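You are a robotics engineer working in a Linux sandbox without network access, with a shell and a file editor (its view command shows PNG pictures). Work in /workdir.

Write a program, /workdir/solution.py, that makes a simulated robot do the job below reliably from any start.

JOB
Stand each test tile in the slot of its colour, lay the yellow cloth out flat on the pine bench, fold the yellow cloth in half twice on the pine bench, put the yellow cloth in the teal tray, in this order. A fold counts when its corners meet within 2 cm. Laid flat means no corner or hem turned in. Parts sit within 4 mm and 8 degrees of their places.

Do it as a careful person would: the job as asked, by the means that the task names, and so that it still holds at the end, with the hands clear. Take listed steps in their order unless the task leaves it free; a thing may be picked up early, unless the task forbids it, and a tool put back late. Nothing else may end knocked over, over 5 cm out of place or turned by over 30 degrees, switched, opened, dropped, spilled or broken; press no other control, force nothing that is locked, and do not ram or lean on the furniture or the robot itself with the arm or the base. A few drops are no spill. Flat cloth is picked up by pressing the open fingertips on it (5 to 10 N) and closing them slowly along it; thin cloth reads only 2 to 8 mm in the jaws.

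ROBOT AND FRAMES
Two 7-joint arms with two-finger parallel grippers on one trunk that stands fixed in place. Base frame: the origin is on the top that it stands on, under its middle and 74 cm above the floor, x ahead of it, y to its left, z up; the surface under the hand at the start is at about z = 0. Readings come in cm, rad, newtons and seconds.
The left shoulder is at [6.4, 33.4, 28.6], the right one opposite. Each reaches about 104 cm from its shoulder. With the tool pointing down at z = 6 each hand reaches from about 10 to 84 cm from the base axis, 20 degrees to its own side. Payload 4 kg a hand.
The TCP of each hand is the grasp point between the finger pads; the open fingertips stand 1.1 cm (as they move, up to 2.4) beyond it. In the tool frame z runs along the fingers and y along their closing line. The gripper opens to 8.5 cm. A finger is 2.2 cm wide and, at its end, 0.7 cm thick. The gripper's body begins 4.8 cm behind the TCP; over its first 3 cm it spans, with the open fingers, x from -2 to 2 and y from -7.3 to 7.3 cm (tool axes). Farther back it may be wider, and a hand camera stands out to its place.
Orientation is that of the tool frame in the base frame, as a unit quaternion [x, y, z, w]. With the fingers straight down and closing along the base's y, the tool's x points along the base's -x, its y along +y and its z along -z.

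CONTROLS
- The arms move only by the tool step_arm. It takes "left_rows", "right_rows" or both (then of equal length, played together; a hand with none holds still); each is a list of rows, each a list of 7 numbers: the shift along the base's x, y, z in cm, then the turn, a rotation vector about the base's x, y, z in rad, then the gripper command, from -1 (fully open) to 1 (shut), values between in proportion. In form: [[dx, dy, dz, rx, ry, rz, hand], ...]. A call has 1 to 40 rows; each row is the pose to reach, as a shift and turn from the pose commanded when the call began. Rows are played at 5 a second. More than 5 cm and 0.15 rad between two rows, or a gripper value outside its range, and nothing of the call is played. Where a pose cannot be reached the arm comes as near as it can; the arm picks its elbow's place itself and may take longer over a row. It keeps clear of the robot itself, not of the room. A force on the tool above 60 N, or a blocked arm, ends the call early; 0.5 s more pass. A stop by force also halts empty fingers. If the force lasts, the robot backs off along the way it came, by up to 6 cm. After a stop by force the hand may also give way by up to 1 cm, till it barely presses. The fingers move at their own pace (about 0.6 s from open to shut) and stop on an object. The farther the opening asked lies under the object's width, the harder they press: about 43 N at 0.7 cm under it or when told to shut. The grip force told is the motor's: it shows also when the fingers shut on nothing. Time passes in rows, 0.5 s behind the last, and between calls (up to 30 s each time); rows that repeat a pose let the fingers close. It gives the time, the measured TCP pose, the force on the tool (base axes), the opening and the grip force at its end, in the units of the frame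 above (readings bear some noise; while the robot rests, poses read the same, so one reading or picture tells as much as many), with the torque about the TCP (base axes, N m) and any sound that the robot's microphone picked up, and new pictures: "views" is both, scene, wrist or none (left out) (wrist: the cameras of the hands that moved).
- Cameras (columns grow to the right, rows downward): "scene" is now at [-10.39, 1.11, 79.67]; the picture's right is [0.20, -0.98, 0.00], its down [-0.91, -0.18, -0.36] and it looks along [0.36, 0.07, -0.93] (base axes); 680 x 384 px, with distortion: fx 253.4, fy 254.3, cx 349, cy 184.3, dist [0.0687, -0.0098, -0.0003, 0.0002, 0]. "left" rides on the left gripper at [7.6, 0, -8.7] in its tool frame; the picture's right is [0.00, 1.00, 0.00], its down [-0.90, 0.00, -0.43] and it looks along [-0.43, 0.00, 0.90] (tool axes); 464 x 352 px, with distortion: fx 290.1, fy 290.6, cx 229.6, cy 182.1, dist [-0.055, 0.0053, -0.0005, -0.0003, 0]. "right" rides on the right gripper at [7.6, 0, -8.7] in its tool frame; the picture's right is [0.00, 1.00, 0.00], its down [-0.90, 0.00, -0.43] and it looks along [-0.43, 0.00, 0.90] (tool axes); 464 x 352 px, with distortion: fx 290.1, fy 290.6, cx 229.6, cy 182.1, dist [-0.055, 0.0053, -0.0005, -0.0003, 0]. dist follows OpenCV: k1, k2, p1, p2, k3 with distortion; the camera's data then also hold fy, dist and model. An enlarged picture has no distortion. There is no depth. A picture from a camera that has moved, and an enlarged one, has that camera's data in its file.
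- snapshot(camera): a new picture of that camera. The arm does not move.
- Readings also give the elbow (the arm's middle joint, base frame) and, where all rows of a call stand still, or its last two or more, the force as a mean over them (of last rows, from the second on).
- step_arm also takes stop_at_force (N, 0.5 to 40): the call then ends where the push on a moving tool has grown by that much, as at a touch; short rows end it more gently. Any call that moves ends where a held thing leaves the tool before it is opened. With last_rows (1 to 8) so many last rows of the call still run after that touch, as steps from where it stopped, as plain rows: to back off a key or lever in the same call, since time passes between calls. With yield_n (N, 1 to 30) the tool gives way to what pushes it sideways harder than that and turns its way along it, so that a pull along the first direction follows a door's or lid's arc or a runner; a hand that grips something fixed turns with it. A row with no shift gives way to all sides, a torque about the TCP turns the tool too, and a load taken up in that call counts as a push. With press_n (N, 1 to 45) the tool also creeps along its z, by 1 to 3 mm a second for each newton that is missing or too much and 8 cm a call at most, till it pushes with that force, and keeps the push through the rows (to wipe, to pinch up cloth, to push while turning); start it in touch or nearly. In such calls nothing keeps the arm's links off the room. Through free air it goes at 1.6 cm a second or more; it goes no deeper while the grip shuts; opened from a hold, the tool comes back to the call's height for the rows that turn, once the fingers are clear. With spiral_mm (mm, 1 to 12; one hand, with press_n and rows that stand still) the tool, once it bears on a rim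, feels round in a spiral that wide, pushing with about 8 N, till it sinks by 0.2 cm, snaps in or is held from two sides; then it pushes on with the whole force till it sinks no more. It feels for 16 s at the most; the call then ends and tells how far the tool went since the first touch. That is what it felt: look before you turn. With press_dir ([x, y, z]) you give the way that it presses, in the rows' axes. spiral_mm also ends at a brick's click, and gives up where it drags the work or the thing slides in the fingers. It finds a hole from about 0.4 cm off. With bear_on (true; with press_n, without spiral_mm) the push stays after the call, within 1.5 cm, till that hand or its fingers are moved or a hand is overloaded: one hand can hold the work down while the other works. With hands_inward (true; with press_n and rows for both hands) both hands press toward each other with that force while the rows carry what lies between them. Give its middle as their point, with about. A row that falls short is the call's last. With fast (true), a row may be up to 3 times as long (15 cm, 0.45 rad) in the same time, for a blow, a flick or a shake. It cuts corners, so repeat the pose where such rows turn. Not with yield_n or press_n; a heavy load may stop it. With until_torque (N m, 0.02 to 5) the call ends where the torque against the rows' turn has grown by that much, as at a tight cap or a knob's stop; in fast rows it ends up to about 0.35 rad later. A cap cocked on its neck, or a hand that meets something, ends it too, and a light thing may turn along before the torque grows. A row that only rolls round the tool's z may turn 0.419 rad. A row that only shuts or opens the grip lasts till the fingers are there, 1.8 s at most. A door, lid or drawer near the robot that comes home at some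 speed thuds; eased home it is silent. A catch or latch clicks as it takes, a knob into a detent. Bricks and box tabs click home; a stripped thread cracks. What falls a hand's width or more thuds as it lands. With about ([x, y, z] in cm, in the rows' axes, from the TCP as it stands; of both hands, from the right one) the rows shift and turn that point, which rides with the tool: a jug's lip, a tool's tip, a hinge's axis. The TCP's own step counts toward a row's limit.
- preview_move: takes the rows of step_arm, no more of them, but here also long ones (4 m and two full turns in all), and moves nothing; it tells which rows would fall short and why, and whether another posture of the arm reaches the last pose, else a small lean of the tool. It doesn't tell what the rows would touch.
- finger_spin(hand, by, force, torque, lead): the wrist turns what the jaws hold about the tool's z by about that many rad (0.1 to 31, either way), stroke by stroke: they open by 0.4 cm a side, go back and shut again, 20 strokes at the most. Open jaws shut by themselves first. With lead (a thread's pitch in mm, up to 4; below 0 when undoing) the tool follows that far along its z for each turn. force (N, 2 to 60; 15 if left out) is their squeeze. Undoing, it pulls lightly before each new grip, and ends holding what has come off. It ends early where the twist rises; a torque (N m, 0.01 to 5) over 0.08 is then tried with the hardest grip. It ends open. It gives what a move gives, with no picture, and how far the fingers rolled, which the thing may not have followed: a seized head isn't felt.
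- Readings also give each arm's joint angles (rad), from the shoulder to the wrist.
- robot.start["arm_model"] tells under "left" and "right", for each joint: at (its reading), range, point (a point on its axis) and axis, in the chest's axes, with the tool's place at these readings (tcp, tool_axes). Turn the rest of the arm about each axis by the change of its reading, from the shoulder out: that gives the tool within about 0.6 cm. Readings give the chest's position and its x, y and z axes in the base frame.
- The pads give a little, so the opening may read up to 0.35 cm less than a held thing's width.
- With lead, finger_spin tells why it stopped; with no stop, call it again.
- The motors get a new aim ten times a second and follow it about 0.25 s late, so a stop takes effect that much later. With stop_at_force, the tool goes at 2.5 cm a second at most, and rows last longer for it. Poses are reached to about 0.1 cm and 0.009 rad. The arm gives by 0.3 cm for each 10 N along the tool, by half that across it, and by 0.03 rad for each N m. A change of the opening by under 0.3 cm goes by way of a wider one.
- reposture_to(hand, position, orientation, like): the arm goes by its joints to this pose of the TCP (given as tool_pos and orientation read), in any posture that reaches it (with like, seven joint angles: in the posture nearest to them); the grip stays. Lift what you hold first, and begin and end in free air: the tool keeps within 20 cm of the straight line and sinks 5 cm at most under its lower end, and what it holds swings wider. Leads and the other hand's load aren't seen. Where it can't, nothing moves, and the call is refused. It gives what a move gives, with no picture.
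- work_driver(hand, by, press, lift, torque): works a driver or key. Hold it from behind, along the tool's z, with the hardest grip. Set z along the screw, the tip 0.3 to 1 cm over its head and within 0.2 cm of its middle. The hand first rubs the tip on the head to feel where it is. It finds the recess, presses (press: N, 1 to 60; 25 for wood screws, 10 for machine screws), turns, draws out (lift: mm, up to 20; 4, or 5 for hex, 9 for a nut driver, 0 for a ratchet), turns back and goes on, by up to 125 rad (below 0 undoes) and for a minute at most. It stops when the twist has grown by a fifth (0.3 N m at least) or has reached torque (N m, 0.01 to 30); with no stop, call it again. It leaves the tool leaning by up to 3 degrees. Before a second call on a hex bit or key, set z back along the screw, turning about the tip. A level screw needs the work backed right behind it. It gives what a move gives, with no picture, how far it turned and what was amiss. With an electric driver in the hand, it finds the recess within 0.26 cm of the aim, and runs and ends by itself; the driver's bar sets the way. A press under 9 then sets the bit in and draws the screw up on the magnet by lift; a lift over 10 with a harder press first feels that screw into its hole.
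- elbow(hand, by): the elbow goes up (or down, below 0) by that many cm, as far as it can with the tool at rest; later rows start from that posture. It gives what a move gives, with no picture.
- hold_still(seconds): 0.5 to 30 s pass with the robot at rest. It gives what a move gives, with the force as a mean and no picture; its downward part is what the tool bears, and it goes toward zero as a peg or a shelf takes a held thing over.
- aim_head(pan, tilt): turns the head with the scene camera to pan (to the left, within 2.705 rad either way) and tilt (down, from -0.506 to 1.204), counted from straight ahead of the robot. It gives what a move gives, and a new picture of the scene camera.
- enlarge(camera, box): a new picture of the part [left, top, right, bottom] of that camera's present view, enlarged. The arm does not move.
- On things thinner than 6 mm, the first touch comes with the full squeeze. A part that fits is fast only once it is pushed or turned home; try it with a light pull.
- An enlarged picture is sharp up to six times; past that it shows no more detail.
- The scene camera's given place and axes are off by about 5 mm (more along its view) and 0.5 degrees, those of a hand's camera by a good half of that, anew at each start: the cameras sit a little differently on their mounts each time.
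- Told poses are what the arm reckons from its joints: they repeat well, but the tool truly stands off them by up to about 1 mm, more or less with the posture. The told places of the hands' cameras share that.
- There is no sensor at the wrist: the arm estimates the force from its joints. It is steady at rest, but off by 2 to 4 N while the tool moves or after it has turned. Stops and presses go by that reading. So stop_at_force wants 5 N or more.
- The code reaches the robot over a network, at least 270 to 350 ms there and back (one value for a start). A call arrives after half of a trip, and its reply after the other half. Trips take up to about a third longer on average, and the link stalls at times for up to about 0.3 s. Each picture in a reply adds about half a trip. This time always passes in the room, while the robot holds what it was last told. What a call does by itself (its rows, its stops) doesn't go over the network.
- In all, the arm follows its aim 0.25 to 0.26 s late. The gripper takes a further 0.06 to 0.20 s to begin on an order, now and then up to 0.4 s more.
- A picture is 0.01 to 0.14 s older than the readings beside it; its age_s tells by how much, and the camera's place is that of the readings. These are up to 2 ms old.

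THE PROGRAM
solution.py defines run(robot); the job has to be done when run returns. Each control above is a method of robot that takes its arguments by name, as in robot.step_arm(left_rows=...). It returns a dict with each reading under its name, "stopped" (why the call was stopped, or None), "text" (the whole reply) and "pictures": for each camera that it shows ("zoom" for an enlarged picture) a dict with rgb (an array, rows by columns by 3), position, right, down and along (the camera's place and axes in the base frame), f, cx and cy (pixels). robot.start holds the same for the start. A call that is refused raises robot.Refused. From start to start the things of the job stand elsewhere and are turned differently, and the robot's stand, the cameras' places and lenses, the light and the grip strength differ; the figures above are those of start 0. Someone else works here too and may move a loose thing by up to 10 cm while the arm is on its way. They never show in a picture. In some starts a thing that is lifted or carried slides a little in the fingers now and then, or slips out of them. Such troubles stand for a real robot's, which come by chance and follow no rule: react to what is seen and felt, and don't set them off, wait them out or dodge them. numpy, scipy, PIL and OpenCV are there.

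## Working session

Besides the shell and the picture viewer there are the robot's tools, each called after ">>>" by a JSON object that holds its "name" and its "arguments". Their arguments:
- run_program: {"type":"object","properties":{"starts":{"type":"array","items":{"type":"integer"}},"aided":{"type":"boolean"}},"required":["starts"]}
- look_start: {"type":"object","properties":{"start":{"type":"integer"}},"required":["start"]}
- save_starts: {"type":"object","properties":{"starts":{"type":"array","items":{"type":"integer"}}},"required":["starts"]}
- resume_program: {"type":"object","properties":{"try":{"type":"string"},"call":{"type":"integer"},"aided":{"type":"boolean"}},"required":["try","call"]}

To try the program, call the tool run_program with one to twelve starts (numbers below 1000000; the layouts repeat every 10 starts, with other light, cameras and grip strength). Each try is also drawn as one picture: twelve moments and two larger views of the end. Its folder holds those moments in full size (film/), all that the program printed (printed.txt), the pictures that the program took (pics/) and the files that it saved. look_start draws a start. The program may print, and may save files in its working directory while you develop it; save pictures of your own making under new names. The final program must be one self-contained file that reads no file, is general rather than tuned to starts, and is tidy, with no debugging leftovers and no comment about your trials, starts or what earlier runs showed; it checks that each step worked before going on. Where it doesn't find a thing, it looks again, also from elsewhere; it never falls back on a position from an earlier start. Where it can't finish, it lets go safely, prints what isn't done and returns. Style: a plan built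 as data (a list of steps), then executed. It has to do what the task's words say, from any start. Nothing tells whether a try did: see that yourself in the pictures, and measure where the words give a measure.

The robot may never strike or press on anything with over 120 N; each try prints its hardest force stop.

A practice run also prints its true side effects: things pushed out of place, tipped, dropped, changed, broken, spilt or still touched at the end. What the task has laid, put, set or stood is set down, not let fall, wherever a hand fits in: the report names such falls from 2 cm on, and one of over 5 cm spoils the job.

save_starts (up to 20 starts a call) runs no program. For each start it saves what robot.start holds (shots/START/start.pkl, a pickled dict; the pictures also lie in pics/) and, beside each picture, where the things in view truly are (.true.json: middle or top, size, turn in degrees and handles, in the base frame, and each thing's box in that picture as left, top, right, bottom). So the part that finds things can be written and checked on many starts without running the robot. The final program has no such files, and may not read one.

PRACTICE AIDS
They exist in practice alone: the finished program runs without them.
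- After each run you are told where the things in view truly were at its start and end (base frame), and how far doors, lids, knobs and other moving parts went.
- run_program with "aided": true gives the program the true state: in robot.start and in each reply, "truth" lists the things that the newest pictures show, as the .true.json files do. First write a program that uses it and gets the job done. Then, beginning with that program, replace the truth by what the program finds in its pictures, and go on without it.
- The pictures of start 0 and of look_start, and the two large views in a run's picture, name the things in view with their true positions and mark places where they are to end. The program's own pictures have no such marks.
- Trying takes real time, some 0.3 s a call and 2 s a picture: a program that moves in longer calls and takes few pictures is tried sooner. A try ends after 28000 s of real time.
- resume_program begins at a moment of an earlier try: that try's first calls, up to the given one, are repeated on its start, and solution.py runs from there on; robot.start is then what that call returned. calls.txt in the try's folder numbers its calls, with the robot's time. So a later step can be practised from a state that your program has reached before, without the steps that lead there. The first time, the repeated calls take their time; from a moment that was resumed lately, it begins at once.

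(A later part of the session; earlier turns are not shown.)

>>> {"name": "run_program", "arguments": {"starts": [0,1,2,3,4,5,6,7,8,9,10,11], "aided": true}}

```text
start 0: the program ran to its end; ended at 479 s after 150 calls; force stops 0; side effects: none; picture: runs/017_start0/film.png
truly, at the start (base frame, cm): curing rest middle [38.8, -63.7, 2.3], turned 99.0 degrees; green test tile middle [38.0, -77.0, 3.9], turned 99.0 degrees; red test tile middle [49.1, -75.3, 3.9], turned 99.0 degrees; cream test tile middle [32.5, -77.9, 3.9], turned 99.0 degrees; blue test tile middle [43.6, -76.2, 3.9], turned 99.0 degrees; yellow cloth middle [23.9, -14.1, 1.7], its own corners [[25.1, -12.3, 1.4], [36.3, -14.5, 0.9], [19.9, -20.1, 0.1], [12.4, -9.5, 0.1]], 28% lying open; pine bench top [17.0, -24.2, 0.0], turned -90.0 degrees; linen tray top [46.9, -17.4, 0.4], turned 89.0 degrees; curing leaflet middle [3.8, -61.2, 13.3], turned 95.0 degrees; teal tray middle [46.9, -17.4, 1.3], turned 89.0 degrees; curing board middle [39.7, -69.7, 0.5], turned 99.0 degrees; blue work shorts middle [40.1, 16.9, 3.4], its own corners (two of the hem, then the upper outer ends) [[44.7, 15.9, 0.1], [43.8, 28.8, 0.1], [33.4, 28.7, 0.6], [30.8, 13.9, 0.2]], the middle of its top edge [38.1, 24.5, 0.1], 18% lying open
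truly, at the end (base frame, cm): curing rest middle [38.8, -63.8, 2.3], turned 99.0 degrees; blue test tile middle [32.0, -64.9, 5.1], turned 99.0 degrees; yellow cloth middle [41.8, -13.8, 0.3], its own corners [[32.9, -23.9, 0.6], [29.0, -1.0, 0.1], [55.4, -0.5, 0.6], [54.5, -27.8, 0.4]], 88% lying open; pine bench top [17.0, -24.2, 0.0], turned -90.0 degrees; linen tray top [46.8, -43.2, 0.4], turned 89.0 degrees; teal tray middle [46.8, -43.2, 1.3], turned 89.0 degrees; blue work shorts middle [40.1, 16.9, 3.4], its own corners (two of the hem, then the upper outer ends) [[44.7, 15.9, 0.1], [43.8, 28.8, 0.1], [33.4, 28.7, 0.6], [30.8, 13.9, 0.2]], the middle of its top edge [38.1, 24.5, 0.1], 18% lying open
the blue tile is not to be seen
cloth: Trouble('the cloth does not come to lie flat')

start 1: the program ran to its end; ended at 473 s after 137 calls; force stops 0; side effects: none; picture: runs/017_start1/film.png
truly, at the start (base frame, cm): curing rest middle [37.5, -77.3, 2.3], turned 85.0 degrees; green test tile middle [33.5, -90.0, 3.9], turned 85.0 degrees; red test tile middle [44.6, -91.0, 3.9], turned 85.0 degrees; cream test tile middle [27.9, -89.4, 3.9], turned 85.0 degrees; blue test tile middle [39.1, -90.5, 3.9], turned 85.0 degrees; yellow cloth middle [23.9, -29.1, 1.7], its own corners [[25.1, -27.3, 1.4], [36.3, -29.5, 0.9], [19.9, -35.1, 0.1], [12.4, -24.5, 0.1]], 28% lying open; pine bench top [17.0, -39.2, 0.0], turned -90.0 degrees; linen tray top [46.8, -30.9, 0.4], turned 93.0 degrees; curing leaflet middle [9.1, -81.9, 13.3], turned 91.0 degrees; blue work shorts middle [40.1, 1.9, 3.4], its own corners (two of the hem, then the upper outer ends) [[44.7, 0.9, 0.1], [43.8, 13.8, 0.1], [33.4, 13.7, 0.6], [30.8, -1.1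, 0.2]], the middle of its top edge [38.1, 9.5, 0.1], 18% lying open; teal tray middle [46.8, -30.9, 1.3], turned 93.0 degrees; curing board middle [36.9, -83.3, 0.5], turned 85.0 degrees
truly, at the end (base frame, cm): curing rest middle [37.5, -77.3, 2.3], turned 84.0 degrees; green test tile middle [44.3, -78.1, 5.1], turned 84.0 degrees; red test tile middle [39.9, -77.6, 5.1], turned 84.0 degrees; blue test tile middle [30.7, -76.7, 5.1], turned 85.0 degrees; yellow cloth middle [37.9, -25.0, 1.2], its own corners [[44.4, -32.7, 1.0], [21.2, -26.1, 0.1], [45.5, -29.8, 0.2], [49.0, -17.4, 0.3]], 38% lying open; pine bench top [17.0, -39.2, 0.0], turned -90.0 degrees; linen tray top [46.6, -57.8, 0.4], turned 93.0 degrees; teal tray middle [46.6, -57.8, 1.3], turned 93.0 degrees; curing board middle [36.9, -83.3, 0.5], turned 85.0 degrees; blue work shorts middle [40.1, 1.9, 3.4], its own corners (two of the hem, then the upper outer ends) [[44.7, 0.9, 0.1], [43.8, 13.8, 0.1], [33.4, 13.7, 0.6], [30.8, -1.1, 0.2]], the middle of its top edge [38.1, 9.5, 0.1], 18% lying open; curing leaflet middle [9.1, -81.9, 13.3], turned 91.0 degrees
the cream tile does not go into its slot
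cloth: Trouble('the cloth does not come to lie flat')

start 2: the program ran to its end; ended at 335 s after 97 calls; force stops 0; side effects: none; picture: runs/017_start2/film.png
truly, at the start (base frame, cm): curing rest middle [41.4, -61.9, 2.3], turned 82.0 degrees; green test tile middle [36.8, -74.4, 3.9], turned 82.0 degrees; red test tile middle [47.9, -76.0, 3.9], turned 82.0 degrees; cream test tile middle [31.2, -73.6, 3.9], turned 82.0 degrees; blue test tile middle [42.3, -75.2, 3.9], turned 82.0 degrees; yellow cloth middle [23.9, -14.1, 1.7], its own corners [[25.1, -12.3, 1.4], [36.4, -14.5, 0.9], [19.9, -20.1, 0.1], [12.4, -9.5, 0.1]], 28% lying open; pine bench top [17.0, -24.2, 0.0], turned -90.0 degrees; linen tray top [45.5, -18.0, 0.4], turned 90.0 degrees; curing leaflet middle [10.6, -63.7, 13.3], turned 100.0 degrees; teal tray middle [45.5, -18.0, 1.3], turned 90.0 degrees; blue work shorts middle [40.1, 16.9, 3.4], its own corners (two of the hem, then the upper outer ends) [[44.7, 15.9, 0.1], [43.8, 28.8, 0.1], [33.4, 28.7, 0.6], [30.8, 13.9, 0.2]], the middle of its top edge [38.1, 24.5, 0.1], 18% lying open; curing board middle [40.5, -67.9, 0.5], turned 82.0 degrees
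truly, at the end (base frame, cm): green test tile middle [36.8, -74.4, 3.9], turned 82.0 degrees; red test tile middle [47.9, -76.0, 3.9], turned 82.0 degrees; cream test tile middle [31.2, -73.6, 3.9], turned 82.0 degrees; blue test tile middle [42.3, -75.2, 3.9], turned 82.0 degrees; yellow cloth middle [43.5, -12.6, 0.2], its own corners [[29.5, 0.6, 0.1], [54.9, -0.8, 0.1], [56.3, -26.2, 0.1], [31.2, -26.7, 0.1]], 94% lying open; pine bench top [17.0, -24.2, 0.0], turned -90.0 degrees; linen tray top [44.9, -42.1, 0.4], turned 96.0 degrees; teal tray middle [44.9, -42.1, 1.3], turned 96.0 degrees; blue work shorts middle [40.1, 16.9, 3.4], its own corners (two of the hem, then the upper outer ends) [[44.7, 15.9, 0.1], [43.8, 28.8, 0.1], [33.4, 28.7, 0.6], [30.8, 13.9, 0.2]], the middle of its top edge [38.1, 24.5, 0.1], 18% lying open
cloth: Trouble('the cloth does not come to lie flat')

start 3: the program ran to its end; ended at 383 s after 110 calls; force stops 0; side effects: none; picture: runs/017_start3/film.png
truly, at the start (base frame, cm): curing rest middle [42.1, -60.9, 2.3], turned 88.0 degrees; green test tile middle [38.8, -73.8, 3.9], turned 88.0 degrees; red test tile middle [50.0, -74.2, 3.9], turned 88.0 degrees; cream test tile middle [33.2, -73.6, 3.9], turned 88.0 degrees; blue test tile middle [44.4, -74.0, 3.9], turned 88.0 degrees; yellow cloth middle [23.9, -14.1, 1.7], its own corners [[25.1, -12.3, 1.4], [36.3, -14.5, 0.9], [19.9, -20.1, 0.1], [12.4, -9.5, 0.1]], 28% lying open; pine bench top [17.0, -24.2, 0.0], turned -90.0 degrees; linen tray top [47.2, -14.5, 0.4], turned 89.0 degrees; curing leaflet middle [8.7, -62.9, 13.3], turned 109.0 degrees; curing board middle [41.9, -66.9, 0.5], turned 88.0 degrees; teal tray middle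 [47.2, -14.5, 1.3], turned 89.0 degrees; blue work shorts middle [40.1, 16.9, 3.4], its own corners (two of the hem, then the upper outer ends) [[44.7, 15.9, 0.1], [43.8, 28.8, 0.1], [33.4, 28.7, 0.6], [30.8, 13.9, 0.2]], the middle of its top edge [38.1, 24.5, 0.1], 18% lying open
truly, at the end (base frame, cm): curing rest middle [42.1, -60.9, 2.3], turned 88.0 degrees; green test tile middle [38.8, -73.8, 3.9], turned 88.0 degrees; cream test tile middle [33.2, -73.6, 3.9], turned 88.0 degrees; blue test tile middle [44.4, -74.0, 3.9], turned 88.0 degrees; yellow cloth middle [41.1, -14.3, 0.2], its own corners [[28.0, -28.0, 0.3], [55.1, -27.6, 0.6], [54.1, -0.5, 0.5], [29.6, -2.9, 0.1]], 97% lying open; pine bench top [17.0, -24.2, 0.0], turned -90.0 degrees; linen tray top [47.2, -42.2, 0.4], turned 89.0 degrees; teal tray middle [47.2, -42.2, 1.3], turned 89.0 degrees; blue work shorts middle [40.1, 16.9, 3.4], its own corners (two of the hem, then the upper outer ends) [[44.7, 15.9, 0.1], [43.8, 28.8, 0.1], [33.4, 28.7, 0.6], [30.8, 13.9, 0.2]], the middle of its top edge [38.1, 24.5, 0.1], 18% lying open
cloth: Trouble('the cloth does not come to lie flat')

start 4: the program ran to its end; ended at 362 s after 100 calls; force stops 0; side effects: none; picture: runs/017_start4/film.png
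truly, at the start (base frame, cm): curing rest middle [37.9, -75.8, 2.3], turned 92.0 degrees; green test tile middle [35.6, -88.8, 3.9], turned 92.0 degrees; red test tile middle [46.8, -88.4, 3.9], turned 92.0 degrees; cream test tile middle [30.0, -89.1, 3.9], turned 92.0 degrees; blue test tile middle [41.2, -88.6, 3.9], turned 92.0 degrees; yellow cloth middle [23.9, -29.1, 1.7], its own corners [[25.1, -27.3, 1.4], [36.3, -29.6, 1.0], [19.9, -35.1, 0.1], [12.4, -24.5, 0.1]], 28% lying open; pine bench top [17.0, -39.2, 0.0], turned -90.0 degrees; linen tray top [45.7, -33.0, 0.4], turned 88.0 degrees; curing leaflet middle [5.8, -74.9, 13.3], turned 104.0 degrees; blue work shorts middle [40.1, 1.9, 3.4], its own corners (two of the hem, then the upper outer ends) [[44.7, 0.9, 0.1], [43.8, 13.8, 0.1], [33.4, 13.7, 0.6], [30.8, -1.1, 0.2]], the middle of its top edge [38.1, 9.5, 0.1], 18% lying open; curing board middle [38.1, -81.7, 0.5], turned 92.0 degrees
truly, at the end (base frame, cm): curing rest middle [37.9, -75.8, 2.3], turned 92.0 degrees; green test tile middle [35.6, -88.8, 3.9], turned 92.0 degrees; red test tile middle [46.8, -88.4, 3.9], turned 92.0 degrees; cream test tile middle [30.0, -89.1, 3.9], turned 92.0 degrees; blue test tile middle [41.2, -88.6, 3.9], turned 92.0 degrees; yellow cloth middle [39.6, -30.9, 0.4], its own corners [[49.3, -16.9, 0.3], [26.2, -18.9, 0.9], [28.2, -45.7, 0.7], [48.5, -37.2, 0.1]], 83% lying open; pine bench top [17.0, -39.2, 0.0], turned -90.0 degrees; linen tray top [45.7, -56.9, 0.4], turned 88.0 degrees; teal tray middle [45.7, -56.9, 1.3], turned 88.0 degrees; blue work shorts middle [40.1, 1.9, 3.4], its own corners (two of the hem, then the upper outer ends) [[44.7, 0.9, 0.1], [43.8, 13.8, 0.1], [33.4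, 13.7, 0.6], [30.8, -1.1, 0.2]], the middle of its top edge [38.1, 9.5, 0.1], 18% lying open
cloth: Trouble('the cloth does not come to lie flat')

start 5: the program ran to its end; ended at 484 s after 146 calls; force stops 0; side effects: none; picture: runs/017_start5/film.png
truly, at the start (base frame, cm): curing rest middle [42.7, -63.4, 2.3], turned 60.0 degrees; green test tile middle [33.7, -73.3, 3.9], turned 60.0 degrees; red test tile middle [43.4, -78.9, 3.9], turned 60.0 degrees; cream test tile middle [28.9, -70.4, 3.9], turned 60.0 degrees; blue test tile middle [38.6, -76.1, 3.9], turned 60.0 degrees; yellow cloth middle [23.9, -14.1, 1.7], its own corners [[25.1, -12.3, 1.4], [36.4, -14.5, 0.9], [19.9, -20.1, 0.1], [12.4, -9.5, 0.1]], 28% lying open; pine bench top [17.0, -24.2, 0.0], turned -90.0 degrees; linen tray top [45.5, -18.0, 0.4], turned 90.0 degrees; curing leaflet middle [9.7, -67.9, 13.3], turned 94.0 degrees; curing board middle [39.7, -68.6, 0.5], turned 60.0 degrees; teal tray middle [45.5, -18.0, 1.3], turned 90.0 degrees; blue work shorts middle [40.1, 16.9, 3.4], its own corners (two of the hem, then the upper outer ends) [[44.7, 15.9, 0.1], [43.8, 28.8, 0.1], [33.4, 28.7, 0.6], [30.8, 13.9, 0.2]], the middle of its top edge [38.1, 24.5, 0.1], 18% lying open
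truly, at the end (base frame, cm): curing rest middle [42.7, -63.4, 2.3], turned 60.0 degrees; green test tile middle [48.7, -66.9, 5.1], turned 60.0 degrees; red test tile middle [44.8, -64.5, 5.1], turned 60.0 degrees; cream test tile middle [28.9, -70.4, 3.9], turned 60.0 degrees; blue test tile middle [36.8, -59.9, 5.1], turned 60.0 degrees; yellow cloth middle [43.7, -12.3, 0.3], its own corners [[29.9, -24.5, 1.2], [56.0, -25.4, 0.1], [57.7, 0.8, 0.1], [30.7, 0.4, 0.1]], 90% lying open; pine bench top [17.0, -24.2, 0.0], turned -90.0 degrees; linen tray top [45.6, -40.0, 0.4], turned 90.0 degrees; blue work shorts middle [40.1, 16.9, 3.4], its own corners (two of the hem, then the upper outer ends) [[44.7, 15.9, 0.1], [43.8, 28.8, 0.1], [33.4, 28.7, 0.6], [30.8, 13.9, 0.2]], the middle of its top edge [38.1, 24.5, 0.1], 18% lying open; teal tray middle [45.6, -40.0, 1.3], turned 90.0 degrees
the cream tile does not go into its slot
cloth: Trouble('the cloth does not come to lie flat')

start 6: the program ran to its end; ended at 387 s after 106 calls; force stops 0; side effects: none; picture: runs/017_start6/film.png
truly, at the start (base frame, cm): curing rest middle [41.9, -60.8, 2.3], turned 88.0 degrees; green test tile middle [38.6, -73.7, 3.9], turned 88.0 degrees; red test tile middle [49.8, -74.1, 3.9], turned 88.0 degrees; cream test tile middle [33.0, -73.5, 3.9], turned 88.0 degrees; blue test tile middle [44.2, -73.9, 3.9], turned 88.0 degrees; yellow cloth middle [23.9, -14.1, 1.7], its own corners [[25.1, -12.3, 1.4], [36.3, -14.5, 0.9], [19.9, -20.1, 0.1], [12.4, -9.5, 0.1]], 28% lying open; pine bench top [17.0, -24.2, 0.0], turned -90.0 degrees; linen tray top [45.5, -18.0, 0.4], turned 90.0 degrees; curing leaflet middle [13.5, -63.6, 13.3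], turned 87.0 degrees; teal tray middle [45.5, -18.0, 1.3], turned 90.0 degrees; curing board middle [41.7, -66.8, 0.5], turned 88.0 degrees; blue work shorts middle [40.1, 16.9, 3.4], its own corners (two of the hem, then the upper outer ends) [[44.7, 15.9, 0.1], [43.8, 28.8, 0.1], [33.4, 28.7, 0.6], [30.8, 13.9, 0.2]], the middle of its top edge [38.1, 24.5, 0.1], 18% lying open
truly, at the end (base frame, cm): curing rest middle [41.9, -60.8, 2.3], turned 88.0 degrees; red test tile middle [49.8, -74.1, 3.9], turned 88.0 degrees; cream test tile middle [33.0, -73.5, 3.9], turned 88.0 degrees; yellow cloth middle [36.8, -11.5, 0.6], its own corners [[25.6, 2.2, 0.6], [27.6, -23.9, 0.1], [49.8, -24.8, 0.1], [49.8, 0.0, 0.4]], 81% lying open; pine bench top [17.0, -24.2, 0.0], turned -90.0 degrees; linen tray top [45.4, -42.0, 0.4], turned 90.0 degrees; blue work shorts middle [40.1, 16.9, 3.4], its own corners (two of the hem, then the upper outer ends) [[44.7, 15.9, 0.1], [43.8, 28.8, 0.1], [33.4, 28.7, 0.6], [30.8, 13.9, 0.2]], the middle of its top edge [38.1, 24.5, 0.1], 18% lying open; teal tray middle [45.4, -42.0, 1.3], turned 90.0 degrees; curing leaflet middle [13.5, -63.6, 13.3], turned 87.0 degrees
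cloth: Trouble('the cloth does not come to lie flat')

start 7: the program ran to its end; ended at 353 s after 103 calls; force stops 0; side effects: none; picture: runs/017_start7/film.png
truly, at the start (base frame, cm): curing rest middle [39.8, -63.8, 2.3], turned 96.0 degrees; green test tile middle [38.4, -77.0, 3.9], turned 96.0 degrees; red test tile middle [49.5, -75.8, 3.9], turned 96.0 degrees; cream test tile middle [32.8, -77.6, 3.9], turned 96.0 degrees; blue test tile middle [43.9, -76.4, 3.9], turned 96.0 degrees; yellow cloth middle [23.9, -14.1, 1.7], its own corners [[25.1, -12.3, 1.4], [36.3, -14.5, 0.9], [19.9, -20.1, 0.1], [12.4, -9.5, 0.1]], 28% lying open; pine bench top [17.0, -24.2, 0.0], turned -90.0 degrees; linen tray top [46.8, -17.4, 0.4], turned 92.0 degrees; curing leaflet middle [7.5, -63.2, 13.3], turned 80.0 degrees; teal tray middle [46.8, -17.4, 1.3], turned 92.0 degrees; blue work shorts middle [40.1, 16.9, 3.4], its own corners (two of the hem, then the upper outer ends) [[44.7, 15.9, 0.1], [43.8, 28.8, 0.1], [33.4, 28.7, 0.6], [30.8, 13.9, 0.2]], the middle of its top edge [38.1, 24.5, 0.1], 18% lying open; curing board middle [40.4, -69.7, 0.5], turned 96.0 degrees
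truly, at the end (base frame, cm): green test tile middle [38.4, -77.0, 3.9], turned 96.0 degrees; cream test tile middle [32.8, -77.6, 3.9], turned 96.0 degrees; yellow cloth middle [39.7, -13.7, 0.2], its own corners [[54.0, -1.0, 0.1], [27.1, -0.5, 0.1], [26.6, -26.7, 0.1], [52.5, -27.8, 0.1]], 97% lying open; pine bench top [17.0, -24.2, 0.0], turned -90.0 degrees; linen tray top [46.8, -43.2, 0.4], turned 93.0 degrees; blue work shorts middle [40.1, 16.9, 3.4], its own corners (two of the hem, then the upper outer ends) [[44.7, 15.9, 0.1], [43.8, 28.8, 0.1], [33.4, 28.7, 0.6], [30.8, 13.9, 0.2]], the middle of its top edge [38.1, 24.5, 0.1], 18% lying open; teal tray middle [46.8, -43.2, 1.3], turned 93.0 degrees; curing leaflet middle [7.5, -63.2, 13.3], turned 80.0 degrees
cloth: Trouble('the cloth does not come to lie flat')

start 8: the program ran to its end; ended at 407 s after 109 calls; force stops 0; side effects: none; picture: runs/017_start8/film.png
truly, at the start (base frame, cm): curing rest middle [38.5, -77.0, 2.3], turned 88.0 degrees; green test tile middle [35.4, -90.0, 3.9], turned 88.0 degrees; red test tile middle [46.5, -90.3, 3.9], turned 88.0 degrees; cream test tile middle [29.8, -89.8, 3.9], turned 88.0 degrees; blue test tile middle [40.9, -90.1, 3.9], turned 88.0 degrees; yellow cloth middle [23.9, -29.1, 1.7], its own corners [[25.1, -27.3, 1.4], [36.5, -29.5, 0.9], [19.9, -35.1, 0.1], [12.4, -24.5, 0.1]], 28% lying open; pine bench top [17.0, -39.2, 0.0], turned -90.0 degrees; linen tray top [45.9, -34.2, 0.4], turned 93.0 degrees; curing leaflet middle [3.4, -68.5, 13.3], turned 105.0 degrees; blue work shorts middle [40.1, 1.9, 3.4], its own corners (two of the hem, then the upper outer ends) [[44.7, 0.9, 0.1], [43.8, 13.8,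 0.1], [33.4, 13.7, 0.6], [30.8, -1.1, 0.2]], the middle of its top edge [38.1, 9.5, 0.1], 18% lying open; teal tray middle [45.9, -34.2, 1.3], turned 93.0 degrees; curing board middle [38.3, -83.0, 0.5], turned 88.0 degrees
truly, at the end (base frame, cm): curing rest middle [38.5, -77.0, 2.3], turned 88.0 degrees; green test tile middle [35.4, -90.0, 3.9], turned 88.0 degrees; red test tile middle [46.5, -90.3, 3.9], turned 88.0 degrees; cream test tile middle [29.8, -89.8, 3.9], turned 88.0 degrees; blue test tile middle [40.9, -90.1, 3.9], turned 88.0 degrees; yellow cloth middle [33.9, -30.0, 0.6], its own corners [[33.0, -39.7, 1.9], [40.3, -36.4, 0.1], [45.1, -17.7, 0.7], [32.9, -18.9, 0.2]], 56% lying open; pine bench top [17.0, -39.2, 0.0], turned -90.0 degrees; blue work shorts middle [40.1, 1.9, 3.4], its own corners (two of the hem, then the upper outer ends) [[44.7, 0.9, 0.1], [43.8, 13.8, 0.1], [33.4, 13.7, 0.6], [30.8, -1.1, 0.2]], the middle of its top edge [38.1, 9.5, 0.1], 18% lying open; teal tray middle [45.7, -58.3, 1.3], turned 93.0 degrees; curing leaflet middle [3.4, -68.5, 13.3], turned 105.0 degrees
cloth: Trouble('the cloth does not come to lie flat')

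start 9: the program ran to its end; ended at 401 s after 107 calls; force stops 0; side effects: none; picture: runs/017_start9/film.png
truly, at the start (base frame, cm): curing rest middle [38.6, -63.2, 2.3], turned 84.0 degrees; green test tile middle [34.3, -75.8, 3.9], turned 84.0 degrees; red test tile middle [45.5, -77.1, 3.9], turned 84.0 degrees; cream test tile middle [28.8, -75.2, 3.9], turned 84.0 degrees; blue test tile middle [39.9, -76.4, 3.9], turned 84.0 degrees; yellow cloth middle [23.9, -14.1, 1.7], its own corners [[25.1, -12.3, 1.4], [36.3, -14.5, 0.9], [19.9, -20.1, 0.1], [12.4, -9.5, 0.1]], 28% lying open; pine bench top [17.0, -24.2, 0.0], turned -90.0 degrees; linen tray top [46.8, -18.6, 0.4], turned 92.0 degrees; curing leaflet middle [1.5, -63.5, 13.3], turned 71.0 degrees; teal tray middle [46.8, -18.6, 1.3], turned 92.0 degrees; curing board middle [37.9, -69.2, 0.5], turned 84.0 degrees; blue work shorts middle [40.1, 16.9, 3.4], its own corners (two of the hem, then the upper outer ends) [[44.7, 15.9, 0.1], [43.8, 28.8, 0.1], [33.4, 28.7, 0.6], [30.8, 13.9, 0.2]], the middle of its top edge [38.1, 24.5, 0.1], 18% lying open
truly, at the end (base frame, cm): curing rest middle [38.6, -63.2, 2.3], turned 84.0 degrees; green test tile middle [34.3, -75.8, 3.9], turned 84.0 degrees; red test tile middle [45.5, -77.1, 3.9], turned 84.0 degrees; cream test tile middle [28.8, -75.2, 3.9], turned 84.0 degrees; blue test tile middle [39.9, -76.4, 3.9], turned 84.0 degrees; yellow cloth middle [25.2, -14.4, 1.9], its own corners [[28.6, -11.1, 0.1], [30.1, -21.4, 0.3], [30.0, -15.0, 0.7], [24.8, -23.3, 2.1]], 21% lying open; pine bench top [17.0, -24.2, 0.0], turned -90.0 degrees; linen tray top [46.6, -43.4, 0.4], turned 92.0 degrees; teal tray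 middle [46.6, -43.4, 1.3], turned 92.0 degrees; curing board middle [37.9, -69.2, 0.5], turned 84.0 degrees; blue work shorts middle [40.1, 16.9, 3.4], its own corners (two of the hem, then the upper outer ends) [[44.7, 15.9, 0.1], [43.8, 28.8, 0.1], [33.4, 28.7, 0.6], [30.8, 13.9, 0.2]], the middle of its top edge [38.1, 24.5, 0.1], 18% lying open
cloth: Trouble('the cloth does not come to lie flat')

start 10: the program ran to its end; ended at 480 s after 153 calls; force stops 0; side effects: none; picture: runs/017_start10/film.png
truly, at the start (base frame, cm): curing rest middle [38.8, -63.7, 2.3], turned 99.0 degrees; green test tile middle [38.0, -77.0, 3.9], turned 99.0 degrees; red test tile middle [49.1, -75.3, 3.9], turned 99.0 degrees; cream test tile middle [32.5, -77.9, 3.9], turned 99.0 degrees; blue test tile middle [43.6, -76.2, 3.9], turned 99.0 degrees; yellow cloth middle [23.9, -14.1, 1.7], its own corners [[25.1, -12.3, 1.4], [36.3, -14.5, 0.9], [19.9, -20.1, 0.1], [12.4, -9.5, 0.1]], 28% lying open; pine bench top [17.0, -24.2, 0.0], turned -90.0 degrees; linen tray top [46.9, -17.4, 0.4], turned 89.0 degrees; curing leaflet middle [3.8, -61.2, 13.3], turned 95.0 degrees; blue work shorts middle [40.1, 16.9, 3.4], its own corners (two of the hem, then the upper outer ends) [[44.7, 15.9, 0.1], [43.8, 28.8, 0.1], [33.4, 28.7, 0.6], [30.8, 13.9, 0.2]], the middle of its top edge [38.1, 24.5, 0.1], 18% lying open; teal tray middle [46.9, -17.4, 1.3], turned 89.0 degrees; curing board middle [39.7, -69.7, 0.5], turned 99.0 degrees
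truly, at the end (base frame, cm): curing rest middle [38.9, -63.8, 2.3], turned 98.0 degrees; green test tile middle [45.7, -62.7, 5.1], turned 98.0 degrees; yellow cloth middle [35.3, -11.4, 1.6], its own corners [[47.1, -10.8, 0.8], [34.9, -9.7, 0.7], [33.4, -12.3, 0.1], [45.6, -8.9, 0.1]], 31% lying open; pine bench top [17.0, -24.2, 0.0], turned -90.0 degrees; linen tray top [46.9, -43.5, 0.4], turned 88.0 degrees; blue work shorts middle [40.1, 16.9, 3.4], its own corners (two of the hem, then the upper outer ends) [[44.7, 15.9, 0.1], [43.8, 28.8, 0.1], [33.4, 28.7, 0.6], [30.8, 13.9, 0.2]], the middle of its top edge [38.1, 24.5, 0.1], 18% lying open; teal tray middle [46.9, -43.5, 1.3], turned 88.0 degrees
the blue tile lies flat
cloth: Trouble('the cloth does not come to lie flat')

start 11: the program ran to its end; ended at 392 s after 106 calls; force stops 0; side effects: none; picture: runs/017_start11/film.png
truly, at the start (base frame, cm): curing rest middle [37.5, -77.3, 2.3], turned 85.0 degrees; green test tile middle [33.5, -90.0, 3.9], turned 85.0 degrees; red test tile middle [44.6, -91.0, 3.9], turned 85.0 degrees; cream test tile middle [27.9, -89.4, 3.9], turned 85.0 degrees; blue test tile middle [39.1, -90.5, 3.9], turned 85.0 degrees; yellow cloth middle [23.9, -29.1, 1.7], its own corners [[25.1, -27.3, 1.4], [36.3, -29.5, 0.9], [19.9, -35.1, 0.1], [12.4, -24.5, 0.1]], 28% lying open; pine bench top [17.0, -39.2, 0.0], turned -90.0 degrees; linen tray top [46.8, -30.9, 0.4], turned 93.0 degrees; curing leaflet middle [9.1, -81.9, 13.3], turned 91.0 degrees; blue work shorts middle [40.1, 1.9, 3.4], its own corners (two of the hem, then the upper outer ends) [[44.7, 0.9, 0.1], [43.8, 13.8, 0.1], [33.4, 13.7, 0.6], [30.8, -1.1, 0.2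]], the middle of its top edge [38.1, 9.5, 0.1], 18% lying open; curing board middle [36.9, -83.3, 0.5], turned 85.0 degrees; teal tray middle [46.8, -30.9, 1.3], turned 93.0 degrees
truly, at the end (base frame, cm): curing rest middle [37.5, -77.3, 2.3], turned 85.0 degrees; yellow cloth middle [37.8, -27.3, 0.4], its own corners [[25.5, -38.2, 0.1], [48.7, -37.5, 1.2], [52.0, -24.7, 0.5], [26.4, -23.7, 3.1]], 66% lying open; pine bench top [17.0, -39.2, 0.0], turned -90.0 degrees; linen tray top [46.6, -57.8, 0.4], turned 92.0 degrees; blue work shorts middle [40.1, 1.9, 3.4], its own corners (two of the hem, then the upper outer ends) [[44.7, 0.9, 0.1], [43.8, 13.8, 0.1], [33.4, 13.7, 0.6], [30.8, -1.1, 0.2]], the middle of its top edge [38.1, 9.5, 0.1], 18% lying open; teal tray middle [46.6, -57.8, 1.3], turned 92.0 degrees
cloth: Trouble('the cloth does not come to lie flat')
```

```bash
cd /workdir && ls && wc -l src/*.py dev/*.py
```

```text
__pycache__
dev
pics
runs
shots
solution.py
src
start0
tmp
   266 src/10_motion.py
   153 src/20_vision.py
    76 src/30_shape.py
   156 src/40_parts.py
    97 src/50_job.py
   116 src/55_tiles.py
   233 src/60_cloth.py
    71 src/65_fold.py
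    50 dev/base.py
    16 dev/col.py
    26 dev/collect.py
    15 dev/draw.py
    16 dev/e1.py
     8 dev/e10.py
     8 dev/e11.py
    19 dev/e2.py
    23 dev/e3.py
    21 dev/e4.py
    22 dev/e5.py
    17 dev/e6.py
    21 dev/e7.py
    37 dev/e8.py
    13 dev/e9.py
     4 dev/ed.py
    52 dev/hooks.py
     6 dev/ids.py
     4 dev/ids_gen.py
   169 dev/lib.py
    68 dev/mock.py
    14 dev/mont.py
    16 dev/rounds.py
    11 dev/t1.py
    29 dev/t2.py
    22 dev/t3.py
    24 dev/t4.py
    22 dev/t5.py
    19 dev/t6.py
    20 dev/vis.py
    55 dev/x1.py
  2015 total
```

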